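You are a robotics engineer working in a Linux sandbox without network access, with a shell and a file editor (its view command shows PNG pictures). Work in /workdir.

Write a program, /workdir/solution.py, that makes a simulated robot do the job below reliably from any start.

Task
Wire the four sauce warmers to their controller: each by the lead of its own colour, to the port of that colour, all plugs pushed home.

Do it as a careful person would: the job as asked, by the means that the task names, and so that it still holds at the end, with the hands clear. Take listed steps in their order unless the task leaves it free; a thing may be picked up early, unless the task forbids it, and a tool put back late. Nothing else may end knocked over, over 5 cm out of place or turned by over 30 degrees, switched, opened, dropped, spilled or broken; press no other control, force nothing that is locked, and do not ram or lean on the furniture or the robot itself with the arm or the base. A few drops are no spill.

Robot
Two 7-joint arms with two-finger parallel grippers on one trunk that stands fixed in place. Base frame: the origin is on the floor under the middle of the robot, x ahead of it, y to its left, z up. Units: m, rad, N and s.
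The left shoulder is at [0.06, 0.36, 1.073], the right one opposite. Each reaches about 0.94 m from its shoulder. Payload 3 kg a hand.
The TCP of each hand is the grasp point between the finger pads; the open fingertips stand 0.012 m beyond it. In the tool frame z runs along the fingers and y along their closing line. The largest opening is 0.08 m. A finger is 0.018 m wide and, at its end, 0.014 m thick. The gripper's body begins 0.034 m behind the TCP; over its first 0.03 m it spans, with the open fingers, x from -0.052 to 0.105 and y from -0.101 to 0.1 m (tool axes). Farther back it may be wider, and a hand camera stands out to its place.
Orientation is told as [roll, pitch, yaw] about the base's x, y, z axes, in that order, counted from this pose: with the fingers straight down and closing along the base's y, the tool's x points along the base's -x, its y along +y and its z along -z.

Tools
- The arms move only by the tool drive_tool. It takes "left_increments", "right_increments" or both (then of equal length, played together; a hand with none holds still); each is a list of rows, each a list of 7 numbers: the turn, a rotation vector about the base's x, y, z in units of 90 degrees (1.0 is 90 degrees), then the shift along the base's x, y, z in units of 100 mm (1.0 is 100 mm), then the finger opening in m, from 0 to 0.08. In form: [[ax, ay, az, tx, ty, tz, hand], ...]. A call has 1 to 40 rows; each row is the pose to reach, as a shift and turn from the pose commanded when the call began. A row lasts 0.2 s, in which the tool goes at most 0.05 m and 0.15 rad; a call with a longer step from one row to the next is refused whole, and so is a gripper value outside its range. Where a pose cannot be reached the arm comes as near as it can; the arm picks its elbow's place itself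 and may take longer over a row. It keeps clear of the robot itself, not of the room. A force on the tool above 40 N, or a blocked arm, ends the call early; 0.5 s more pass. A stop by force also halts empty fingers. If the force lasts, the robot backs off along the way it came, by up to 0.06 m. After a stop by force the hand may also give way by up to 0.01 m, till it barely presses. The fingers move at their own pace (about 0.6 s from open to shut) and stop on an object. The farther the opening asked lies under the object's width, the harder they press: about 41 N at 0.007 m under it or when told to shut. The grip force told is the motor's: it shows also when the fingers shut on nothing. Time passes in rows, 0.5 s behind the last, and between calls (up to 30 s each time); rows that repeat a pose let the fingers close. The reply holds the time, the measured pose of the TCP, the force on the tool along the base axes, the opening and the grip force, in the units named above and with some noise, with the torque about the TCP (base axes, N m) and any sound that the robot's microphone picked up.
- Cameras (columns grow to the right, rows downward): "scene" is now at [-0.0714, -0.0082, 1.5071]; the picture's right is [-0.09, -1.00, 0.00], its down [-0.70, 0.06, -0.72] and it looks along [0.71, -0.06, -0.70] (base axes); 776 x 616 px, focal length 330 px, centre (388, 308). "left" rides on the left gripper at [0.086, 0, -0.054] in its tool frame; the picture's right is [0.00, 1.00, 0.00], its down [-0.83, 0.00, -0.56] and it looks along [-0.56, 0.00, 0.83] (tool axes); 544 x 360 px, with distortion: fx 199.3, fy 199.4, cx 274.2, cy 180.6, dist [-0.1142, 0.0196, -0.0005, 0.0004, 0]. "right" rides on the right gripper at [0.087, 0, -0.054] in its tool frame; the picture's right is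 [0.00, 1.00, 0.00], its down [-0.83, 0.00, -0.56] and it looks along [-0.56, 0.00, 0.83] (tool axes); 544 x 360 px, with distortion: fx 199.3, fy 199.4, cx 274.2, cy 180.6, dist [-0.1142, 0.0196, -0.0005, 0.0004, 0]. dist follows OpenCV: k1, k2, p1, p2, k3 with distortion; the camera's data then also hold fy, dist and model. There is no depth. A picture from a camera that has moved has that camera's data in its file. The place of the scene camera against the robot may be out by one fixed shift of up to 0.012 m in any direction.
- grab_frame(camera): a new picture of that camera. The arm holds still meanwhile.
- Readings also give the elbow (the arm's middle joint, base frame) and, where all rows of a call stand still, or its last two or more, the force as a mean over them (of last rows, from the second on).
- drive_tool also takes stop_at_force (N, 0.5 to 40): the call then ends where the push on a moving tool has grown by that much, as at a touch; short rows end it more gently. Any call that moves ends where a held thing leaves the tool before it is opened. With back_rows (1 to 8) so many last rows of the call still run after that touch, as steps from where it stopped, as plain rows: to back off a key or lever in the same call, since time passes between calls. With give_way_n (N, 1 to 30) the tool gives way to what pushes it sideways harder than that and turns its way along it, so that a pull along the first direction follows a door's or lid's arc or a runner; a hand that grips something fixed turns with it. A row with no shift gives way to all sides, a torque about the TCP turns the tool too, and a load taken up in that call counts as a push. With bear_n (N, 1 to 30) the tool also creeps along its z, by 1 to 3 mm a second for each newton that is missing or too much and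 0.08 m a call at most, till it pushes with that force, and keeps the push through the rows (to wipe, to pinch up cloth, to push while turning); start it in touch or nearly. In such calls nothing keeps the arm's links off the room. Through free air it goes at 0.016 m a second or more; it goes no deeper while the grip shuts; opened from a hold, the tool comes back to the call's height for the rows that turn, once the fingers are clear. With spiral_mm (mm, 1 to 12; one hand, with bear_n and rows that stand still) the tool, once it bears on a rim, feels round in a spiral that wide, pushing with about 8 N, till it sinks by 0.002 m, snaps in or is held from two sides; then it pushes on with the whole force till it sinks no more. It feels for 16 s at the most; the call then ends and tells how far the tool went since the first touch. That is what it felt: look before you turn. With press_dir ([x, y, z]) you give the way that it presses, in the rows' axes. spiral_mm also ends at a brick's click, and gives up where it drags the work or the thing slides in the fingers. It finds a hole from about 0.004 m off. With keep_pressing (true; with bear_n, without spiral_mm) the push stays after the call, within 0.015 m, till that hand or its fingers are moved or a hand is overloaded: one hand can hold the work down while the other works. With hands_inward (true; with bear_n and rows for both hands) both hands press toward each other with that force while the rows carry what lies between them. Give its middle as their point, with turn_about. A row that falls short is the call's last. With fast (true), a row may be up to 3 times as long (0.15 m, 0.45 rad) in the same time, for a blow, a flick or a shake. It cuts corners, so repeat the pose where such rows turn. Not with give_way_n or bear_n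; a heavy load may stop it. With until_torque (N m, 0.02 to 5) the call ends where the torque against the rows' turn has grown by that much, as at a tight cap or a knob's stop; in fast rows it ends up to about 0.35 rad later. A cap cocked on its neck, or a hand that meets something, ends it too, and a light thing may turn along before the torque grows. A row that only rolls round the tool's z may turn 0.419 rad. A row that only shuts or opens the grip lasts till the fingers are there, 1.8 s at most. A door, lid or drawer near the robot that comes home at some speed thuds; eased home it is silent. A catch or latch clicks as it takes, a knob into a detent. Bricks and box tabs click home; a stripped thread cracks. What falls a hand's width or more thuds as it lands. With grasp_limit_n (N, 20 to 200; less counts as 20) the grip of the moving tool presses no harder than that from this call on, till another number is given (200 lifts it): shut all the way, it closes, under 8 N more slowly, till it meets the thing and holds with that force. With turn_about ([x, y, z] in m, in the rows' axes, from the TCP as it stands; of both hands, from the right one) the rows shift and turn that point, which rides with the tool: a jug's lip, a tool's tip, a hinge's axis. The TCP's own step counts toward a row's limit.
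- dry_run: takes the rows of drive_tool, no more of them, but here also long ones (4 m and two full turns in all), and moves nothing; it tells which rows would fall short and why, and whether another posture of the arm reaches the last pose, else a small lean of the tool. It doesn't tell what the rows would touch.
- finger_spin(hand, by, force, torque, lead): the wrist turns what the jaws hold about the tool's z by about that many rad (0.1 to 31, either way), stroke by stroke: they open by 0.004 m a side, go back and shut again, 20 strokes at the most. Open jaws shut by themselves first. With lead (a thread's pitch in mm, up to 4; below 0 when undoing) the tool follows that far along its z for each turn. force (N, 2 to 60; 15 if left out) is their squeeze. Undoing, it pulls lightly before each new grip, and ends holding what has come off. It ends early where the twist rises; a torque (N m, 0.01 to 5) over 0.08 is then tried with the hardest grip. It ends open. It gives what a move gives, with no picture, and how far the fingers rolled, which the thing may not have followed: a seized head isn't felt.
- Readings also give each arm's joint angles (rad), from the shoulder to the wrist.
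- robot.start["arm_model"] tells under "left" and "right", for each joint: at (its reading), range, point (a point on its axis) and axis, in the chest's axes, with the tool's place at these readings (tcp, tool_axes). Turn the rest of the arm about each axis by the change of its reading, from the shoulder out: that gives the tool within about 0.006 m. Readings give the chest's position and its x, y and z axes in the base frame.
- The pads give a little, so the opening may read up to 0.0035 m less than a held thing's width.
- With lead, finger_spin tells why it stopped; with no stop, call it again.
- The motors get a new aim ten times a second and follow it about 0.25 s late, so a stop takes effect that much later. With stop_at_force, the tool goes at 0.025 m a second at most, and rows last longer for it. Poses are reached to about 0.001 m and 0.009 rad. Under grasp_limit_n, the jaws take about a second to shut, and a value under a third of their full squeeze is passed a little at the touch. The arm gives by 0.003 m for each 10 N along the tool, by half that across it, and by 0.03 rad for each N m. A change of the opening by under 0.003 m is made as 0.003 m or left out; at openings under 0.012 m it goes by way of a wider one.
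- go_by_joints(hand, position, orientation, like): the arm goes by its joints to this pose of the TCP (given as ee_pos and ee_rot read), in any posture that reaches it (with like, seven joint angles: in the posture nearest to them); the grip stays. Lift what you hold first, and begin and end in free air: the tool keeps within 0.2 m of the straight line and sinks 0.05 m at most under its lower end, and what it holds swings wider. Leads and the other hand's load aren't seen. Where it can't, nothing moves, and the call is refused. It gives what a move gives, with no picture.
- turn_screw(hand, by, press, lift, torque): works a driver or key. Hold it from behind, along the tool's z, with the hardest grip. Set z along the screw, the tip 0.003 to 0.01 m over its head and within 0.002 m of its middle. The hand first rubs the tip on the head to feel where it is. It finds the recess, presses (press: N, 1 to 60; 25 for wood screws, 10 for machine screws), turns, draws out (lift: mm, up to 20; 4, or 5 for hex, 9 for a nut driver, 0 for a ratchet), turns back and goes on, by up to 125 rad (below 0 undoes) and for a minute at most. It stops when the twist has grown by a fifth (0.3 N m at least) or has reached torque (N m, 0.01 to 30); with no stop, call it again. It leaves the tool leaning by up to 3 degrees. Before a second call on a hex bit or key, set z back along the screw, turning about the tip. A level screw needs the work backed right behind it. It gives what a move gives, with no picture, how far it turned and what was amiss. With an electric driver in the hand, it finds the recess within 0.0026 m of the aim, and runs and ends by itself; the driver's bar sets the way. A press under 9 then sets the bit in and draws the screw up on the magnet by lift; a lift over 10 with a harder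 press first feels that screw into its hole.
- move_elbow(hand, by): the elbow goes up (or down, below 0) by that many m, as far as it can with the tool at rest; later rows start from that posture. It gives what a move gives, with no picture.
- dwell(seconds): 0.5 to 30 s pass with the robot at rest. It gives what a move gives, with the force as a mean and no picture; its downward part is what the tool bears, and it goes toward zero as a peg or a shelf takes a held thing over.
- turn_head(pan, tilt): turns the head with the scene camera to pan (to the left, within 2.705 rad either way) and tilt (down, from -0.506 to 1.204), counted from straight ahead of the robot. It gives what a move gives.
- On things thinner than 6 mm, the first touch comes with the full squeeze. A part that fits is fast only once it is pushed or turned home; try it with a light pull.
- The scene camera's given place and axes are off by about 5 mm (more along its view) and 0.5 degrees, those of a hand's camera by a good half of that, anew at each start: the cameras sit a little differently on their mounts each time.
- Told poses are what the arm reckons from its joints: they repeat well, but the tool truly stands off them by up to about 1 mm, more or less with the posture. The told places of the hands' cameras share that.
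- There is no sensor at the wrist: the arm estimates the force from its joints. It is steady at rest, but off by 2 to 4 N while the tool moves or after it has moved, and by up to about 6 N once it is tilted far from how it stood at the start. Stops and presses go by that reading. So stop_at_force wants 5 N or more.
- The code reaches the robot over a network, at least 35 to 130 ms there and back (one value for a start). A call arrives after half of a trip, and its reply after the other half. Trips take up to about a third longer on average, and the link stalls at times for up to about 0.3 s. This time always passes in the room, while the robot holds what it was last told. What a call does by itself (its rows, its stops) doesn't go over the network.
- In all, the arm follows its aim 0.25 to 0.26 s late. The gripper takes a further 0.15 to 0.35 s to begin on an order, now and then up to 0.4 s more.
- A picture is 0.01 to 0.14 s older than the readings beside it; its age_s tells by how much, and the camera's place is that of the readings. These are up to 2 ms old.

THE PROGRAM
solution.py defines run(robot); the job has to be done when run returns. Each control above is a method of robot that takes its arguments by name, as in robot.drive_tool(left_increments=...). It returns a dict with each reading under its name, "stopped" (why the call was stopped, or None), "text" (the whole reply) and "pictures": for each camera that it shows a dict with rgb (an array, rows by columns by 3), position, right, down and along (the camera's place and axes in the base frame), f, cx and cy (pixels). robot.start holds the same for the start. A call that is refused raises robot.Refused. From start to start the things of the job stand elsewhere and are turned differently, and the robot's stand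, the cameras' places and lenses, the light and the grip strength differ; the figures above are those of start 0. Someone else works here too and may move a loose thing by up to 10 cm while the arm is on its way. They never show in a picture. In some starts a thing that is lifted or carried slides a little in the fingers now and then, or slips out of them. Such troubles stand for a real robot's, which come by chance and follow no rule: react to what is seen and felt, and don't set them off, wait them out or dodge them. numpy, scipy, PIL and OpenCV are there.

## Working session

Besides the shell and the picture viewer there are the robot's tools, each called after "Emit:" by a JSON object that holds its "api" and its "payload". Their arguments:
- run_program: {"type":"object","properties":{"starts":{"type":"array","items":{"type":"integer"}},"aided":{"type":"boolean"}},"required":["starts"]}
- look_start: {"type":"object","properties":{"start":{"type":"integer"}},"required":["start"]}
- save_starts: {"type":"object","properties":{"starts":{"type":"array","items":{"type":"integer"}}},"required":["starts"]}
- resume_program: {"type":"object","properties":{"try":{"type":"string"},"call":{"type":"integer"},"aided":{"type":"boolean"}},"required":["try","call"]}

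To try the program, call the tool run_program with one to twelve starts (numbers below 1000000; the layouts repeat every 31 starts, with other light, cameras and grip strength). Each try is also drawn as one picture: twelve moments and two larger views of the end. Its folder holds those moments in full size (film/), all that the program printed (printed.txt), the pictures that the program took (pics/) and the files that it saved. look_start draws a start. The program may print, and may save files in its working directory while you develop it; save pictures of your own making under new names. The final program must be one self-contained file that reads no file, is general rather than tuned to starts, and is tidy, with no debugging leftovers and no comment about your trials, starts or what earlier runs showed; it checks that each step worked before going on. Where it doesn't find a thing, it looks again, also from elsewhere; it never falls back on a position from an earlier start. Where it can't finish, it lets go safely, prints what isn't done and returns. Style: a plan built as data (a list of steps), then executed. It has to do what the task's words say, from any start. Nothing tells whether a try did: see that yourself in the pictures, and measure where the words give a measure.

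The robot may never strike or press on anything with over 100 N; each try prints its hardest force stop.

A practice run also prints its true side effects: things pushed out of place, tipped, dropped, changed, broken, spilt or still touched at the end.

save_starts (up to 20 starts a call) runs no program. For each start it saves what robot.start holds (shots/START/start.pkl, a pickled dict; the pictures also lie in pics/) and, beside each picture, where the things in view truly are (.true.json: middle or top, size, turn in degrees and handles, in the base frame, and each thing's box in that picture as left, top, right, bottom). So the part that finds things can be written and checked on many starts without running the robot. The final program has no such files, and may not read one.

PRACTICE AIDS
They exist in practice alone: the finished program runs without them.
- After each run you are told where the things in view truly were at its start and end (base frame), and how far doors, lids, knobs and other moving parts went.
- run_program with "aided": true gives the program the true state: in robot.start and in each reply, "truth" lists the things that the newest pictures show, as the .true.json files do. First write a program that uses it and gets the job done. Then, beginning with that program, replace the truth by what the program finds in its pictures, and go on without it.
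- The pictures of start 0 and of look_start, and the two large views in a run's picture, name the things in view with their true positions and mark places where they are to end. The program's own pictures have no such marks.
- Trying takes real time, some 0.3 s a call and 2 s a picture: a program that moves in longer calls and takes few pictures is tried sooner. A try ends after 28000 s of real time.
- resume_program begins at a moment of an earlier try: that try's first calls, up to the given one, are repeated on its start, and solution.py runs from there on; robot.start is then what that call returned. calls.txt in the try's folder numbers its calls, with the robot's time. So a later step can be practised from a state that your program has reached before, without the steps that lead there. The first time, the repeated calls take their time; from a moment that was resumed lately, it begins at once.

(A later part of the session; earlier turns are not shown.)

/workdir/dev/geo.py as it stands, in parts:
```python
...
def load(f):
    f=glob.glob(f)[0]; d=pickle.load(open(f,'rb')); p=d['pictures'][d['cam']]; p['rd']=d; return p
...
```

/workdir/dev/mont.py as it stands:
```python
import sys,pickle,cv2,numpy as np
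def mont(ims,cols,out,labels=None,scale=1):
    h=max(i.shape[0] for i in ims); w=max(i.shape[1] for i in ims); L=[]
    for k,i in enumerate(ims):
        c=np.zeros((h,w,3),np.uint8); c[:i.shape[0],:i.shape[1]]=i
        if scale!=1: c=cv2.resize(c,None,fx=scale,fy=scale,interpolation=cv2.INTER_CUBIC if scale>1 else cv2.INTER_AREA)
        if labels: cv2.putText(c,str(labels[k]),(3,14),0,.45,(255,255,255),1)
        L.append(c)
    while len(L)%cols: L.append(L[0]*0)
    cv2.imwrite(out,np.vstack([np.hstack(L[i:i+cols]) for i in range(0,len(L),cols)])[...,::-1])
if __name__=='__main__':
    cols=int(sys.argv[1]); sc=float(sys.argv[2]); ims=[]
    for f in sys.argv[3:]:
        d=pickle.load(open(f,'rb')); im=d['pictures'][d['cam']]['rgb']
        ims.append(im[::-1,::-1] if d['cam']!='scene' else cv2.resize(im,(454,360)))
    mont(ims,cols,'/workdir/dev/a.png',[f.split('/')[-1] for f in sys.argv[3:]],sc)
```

View /workdir/dev/a.png

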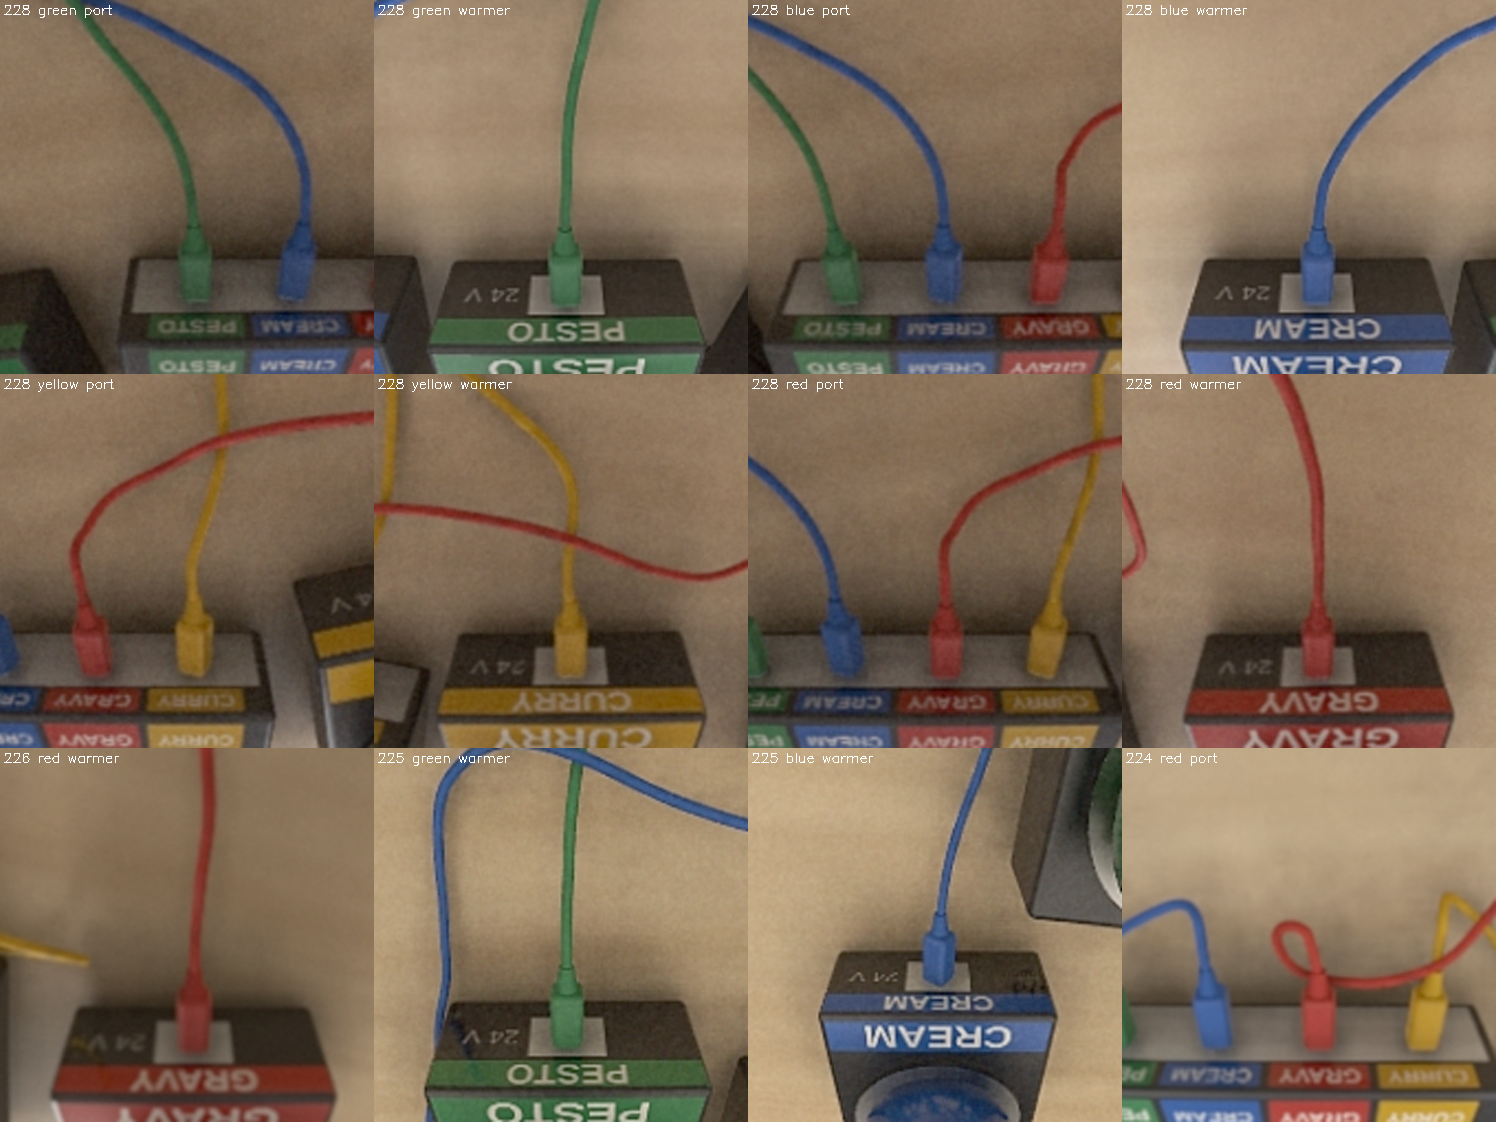

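View /workdir/runs/062_start228/film.png

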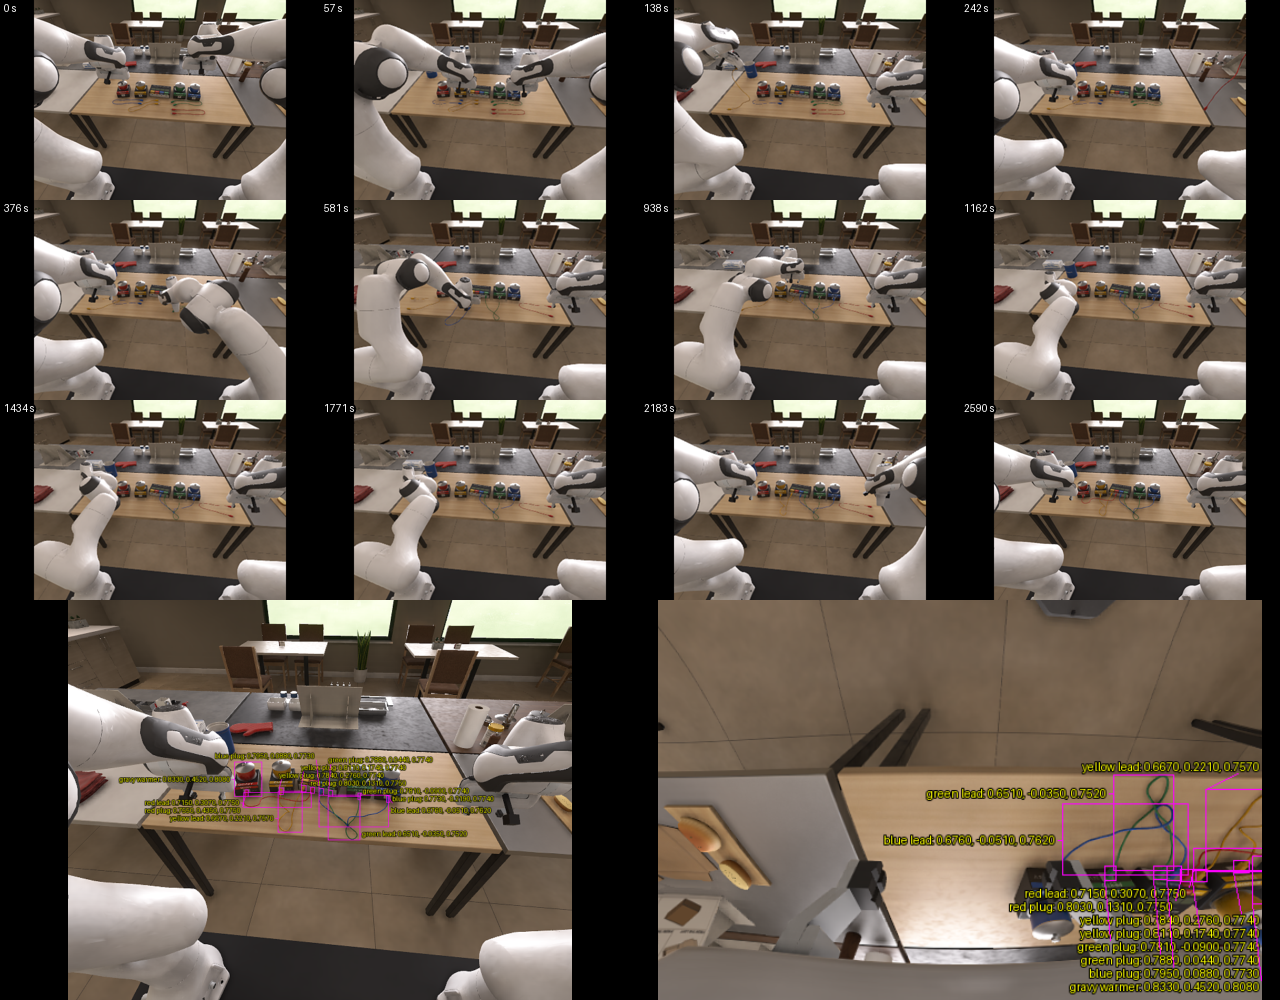

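```bash
cd /workdir/dev; cat > t_228.py <<'EOF'
from t_common import *
import json
r='/workdir/runs/062_start228'
F=sorted(glob.glob(r+'/pics/*left.png'),key=lambda f:int(f.split('/')[-1].split('_')[0]))
O=[];L=[];S=[]
for f in F:
    n=int(f.split('/')[-1].split('_')[0])
    if not 440<n<960: continue
    j=json.load(open(f[:-3]+'json')); p=j.get('position') or j.get('pos')
    S.append(f"{n}:{p[0]:.2f},{p[1]:.2f},{p[2]:.2f}")
    if p[2]<0.875:
        O.append((255*(cv2.imread(f)[40:340,122:422,::-1]/255.)**.75).astype(np.uint8)[::1,::1]); L.append(str(n))
print(' '.join(S)); print(len(O))
O=[cv2.resize(o,(230,230)) for o in O[:35]]
mont(O,7,'/workdir/dev/a.png',L[:35])
EOF
python3 t_228.py
```

```text
461:0.67,0.18,0.91 464:0.51,0.20,1.03 469:0.73,0.16,0.96 471:0.53,0.58,0.96 475:0.74,0.16,0.96 477:0.53,0.58,0.96 483:0.64,0.49,0.82 510:0.51,0.20,1.03 514:0.66,0.73,0.96 519:0.74,0.64,0.82 534:0.52,0.20,1.03 537:0.66,0.73,0.96 543:0.74,0.64,0.82 558:0.52,0.20,1.03 561:0.67,0.73,0.96 566:0.74,0.64,0.82 582:0.51,0.20,1.03 585:0.66,0.73,0.96 590:0.74,0.64,0.82 606:0.52,0.20,1.03 609:0.66,0.73,0.96 614:0.74,0.64,0.82 629:0.51,0.20,1.03 632:0.66,0.73,0.96 638:0.74,0.64,0.82 653:0.51,0.20,1.03 656:0.66,0.73,0.96 661:0.74,0.64,0.82 677:0.51,0.20,1.03 680:0.66,0.73,0.96 685:0.74,0.64,0.82 700:0.51,0.20,1.03 703:0.66,0.73,0.96 709:0.74,0.64,0.82 724:0.51,0.20,1.03 727:0.66,0.73,0.96 732:0.74,0.64,0.82 747:0.51,0.20,1.03 751:0.66,0.73,0.96 757:0.74,0.64,0.82 784:0.51,0.20,1.03 787:0.66,0.73,0.96 792:0.75,0.64,0.82 807:0.51,0.20,1.03 810:0.66,0.73,0.96 816:0.75,0.64,0.82 831:0.51,0.20,1.03 834:0.67,0.73,0.96 839:0.75,0.64,0.82 854:0.51,0.20,1.03 857:0.66,0.73,0.96 863:0.75,0.64,0.82 872:0.69,0.18,0.86 874:0.69,0.18,0.81 895:0.69,0.19,0.91 898:0.51,0.20,1.03 903:0.57,0.60,0.96 909:0.72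,0.57,0.82 916:0.64,0.26,0.86 918:0.65,0.26,0.81 946:0.65,0.26,0.91 949:0.51,0.20,1.03 954:0.70,0.27,0.96 959:0.66,0.22,0.82
22
```

View /workdir/dev/a.png

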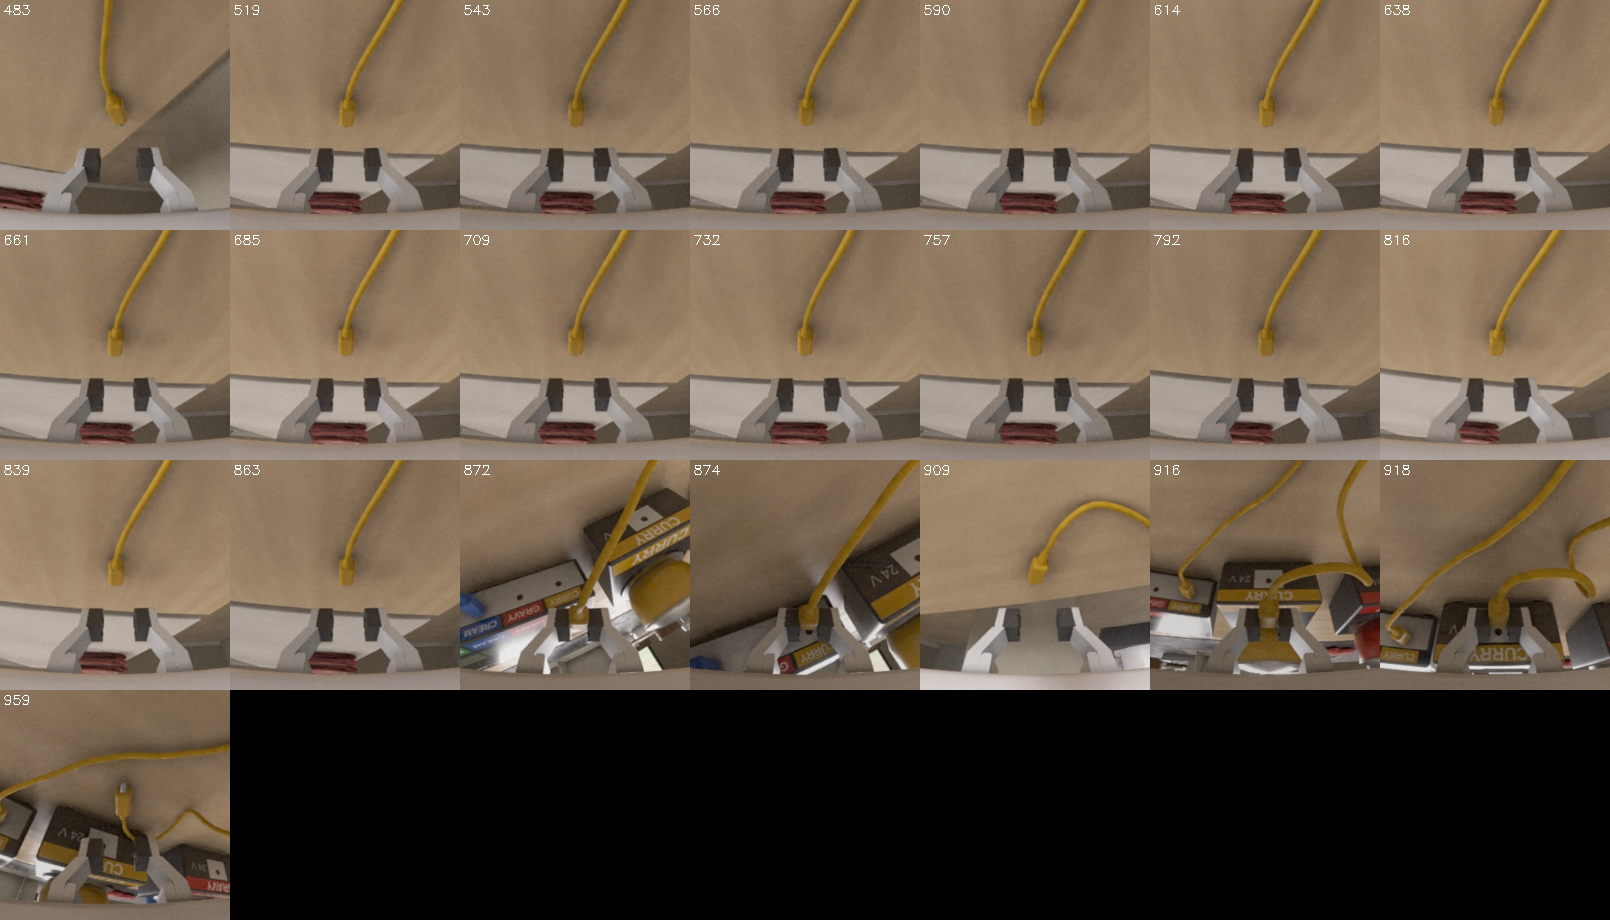

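```bash
cd /workdir && cmp solution.py dev/final_v10.py && echo same && python3 -m py_compile solution.py && echo compiles && wc -l solution.py && grep -nE "open\(|pickle|truth|imwrite|np\.save|np\.load|TODO|DEBUG" solution.py | head; grep -nE "^(import|from) " solution.py; grep -n "def run" -A25 solution.py | tail -60
```

```text
same
compiles
2297 solution.py
1444:        def is_open(place):
1451:        places = (place for place in sorted(places, key=effort) if is_open(place) and suits(place))
8:import collections
9:import contextlib
10:import copy
11:import functools
12:import itertools
13:import math
14:from dataclasses import dataclass, field, replace
16:import cv2
17:import numpy as np
18:from scipy.optimize import least_squares
19:from scipy.spatial.transform import Rotation
2289:def run(robot):
2290-    job = Job(robot)
2291-    execute([(job.calibrate,), (job.survey,)])
2292-    if job.bench.edge:
2293-        execute(wiring_plan(job))
2294-    execute([(job.recover,), *((job.park, arm) for arm in job.arms)])
2295-    undone = [str(Socket(box, colour)) for colour in COLOURS for box in (CONTROLLER, colour)
2296-              if Socket(box, colour) not in job.bench.home]
2297-    print(f"Not done: no plug is home in {', '.join(undone)}." if undone else "All eight plugs are home.")
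```

```bash
cd /workdir && ls -d */ | head -20; for d in $(find . -maxdepth 3 -type d \( -name "060_*" -o -name "061_*" -o -name "062_*" \) | sort); do echo "$d: $(tail -n 2 $d/printed.txt | tr '\n' ' ' | cut -c1-160)"; done
```

```text
__pycache__/
dev/
pics/
runs/
shots/
start0/
./runs/060_start200: All eight plugs are home. 
./runs/060_start201: All eight plugs are home. 
./runs/060_start202: All eight plugs are home. 
./runs/060_start203: All eight plugs are home. 
./runs/060_start204: All eight plugs are home. 
./runs/060_start205: All eight plugs are home. 
./runs/060_start206: All eight plugs are home. 
./runs/060_start207: All eight plugs are home. 
./runs/060_start208: All eight plugs are home. 
./runs/060_start209: All eight plugs are home. 
./runs/060_start210: All eight plugs are home. 
./runs/060_start211: All eight plugs are home. 
./runs/061_start212: All eight plugs are home. 
./runs/061_start213: All eight plugs are home. 
./runs/061_start214: All eight plugs are home. 
./runs/061_start215: All eight plugs are home. 
./runs/061_start216: All eight plugs are home. 
./runs/061_start217: All eight plugs are home. 
./runs/061_start218: All eight plugs are home. 
./runs/061_start219: All eight plugs are home. 
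./runs/061_start220: All eight plugs are home. 
./runs/061_start221: All eight plugs are home. 
./runs/061_start222: All eight plugs are home. 
./runs/061_start223: All eight plugs are home. 
./runs/062_start224: All eight plugs are home. 
./runs/062_start225: All eight plugs are home. 
./runs/062_start226: All eight plugs are home. 
./runs/062_start227: All eight plugs are home. 
./runs/062_start228: All eight plugs are home. 
./runs/062_start229: All eight plugs are home. 
./runs/062_start230: All eight plugs are home. 
```

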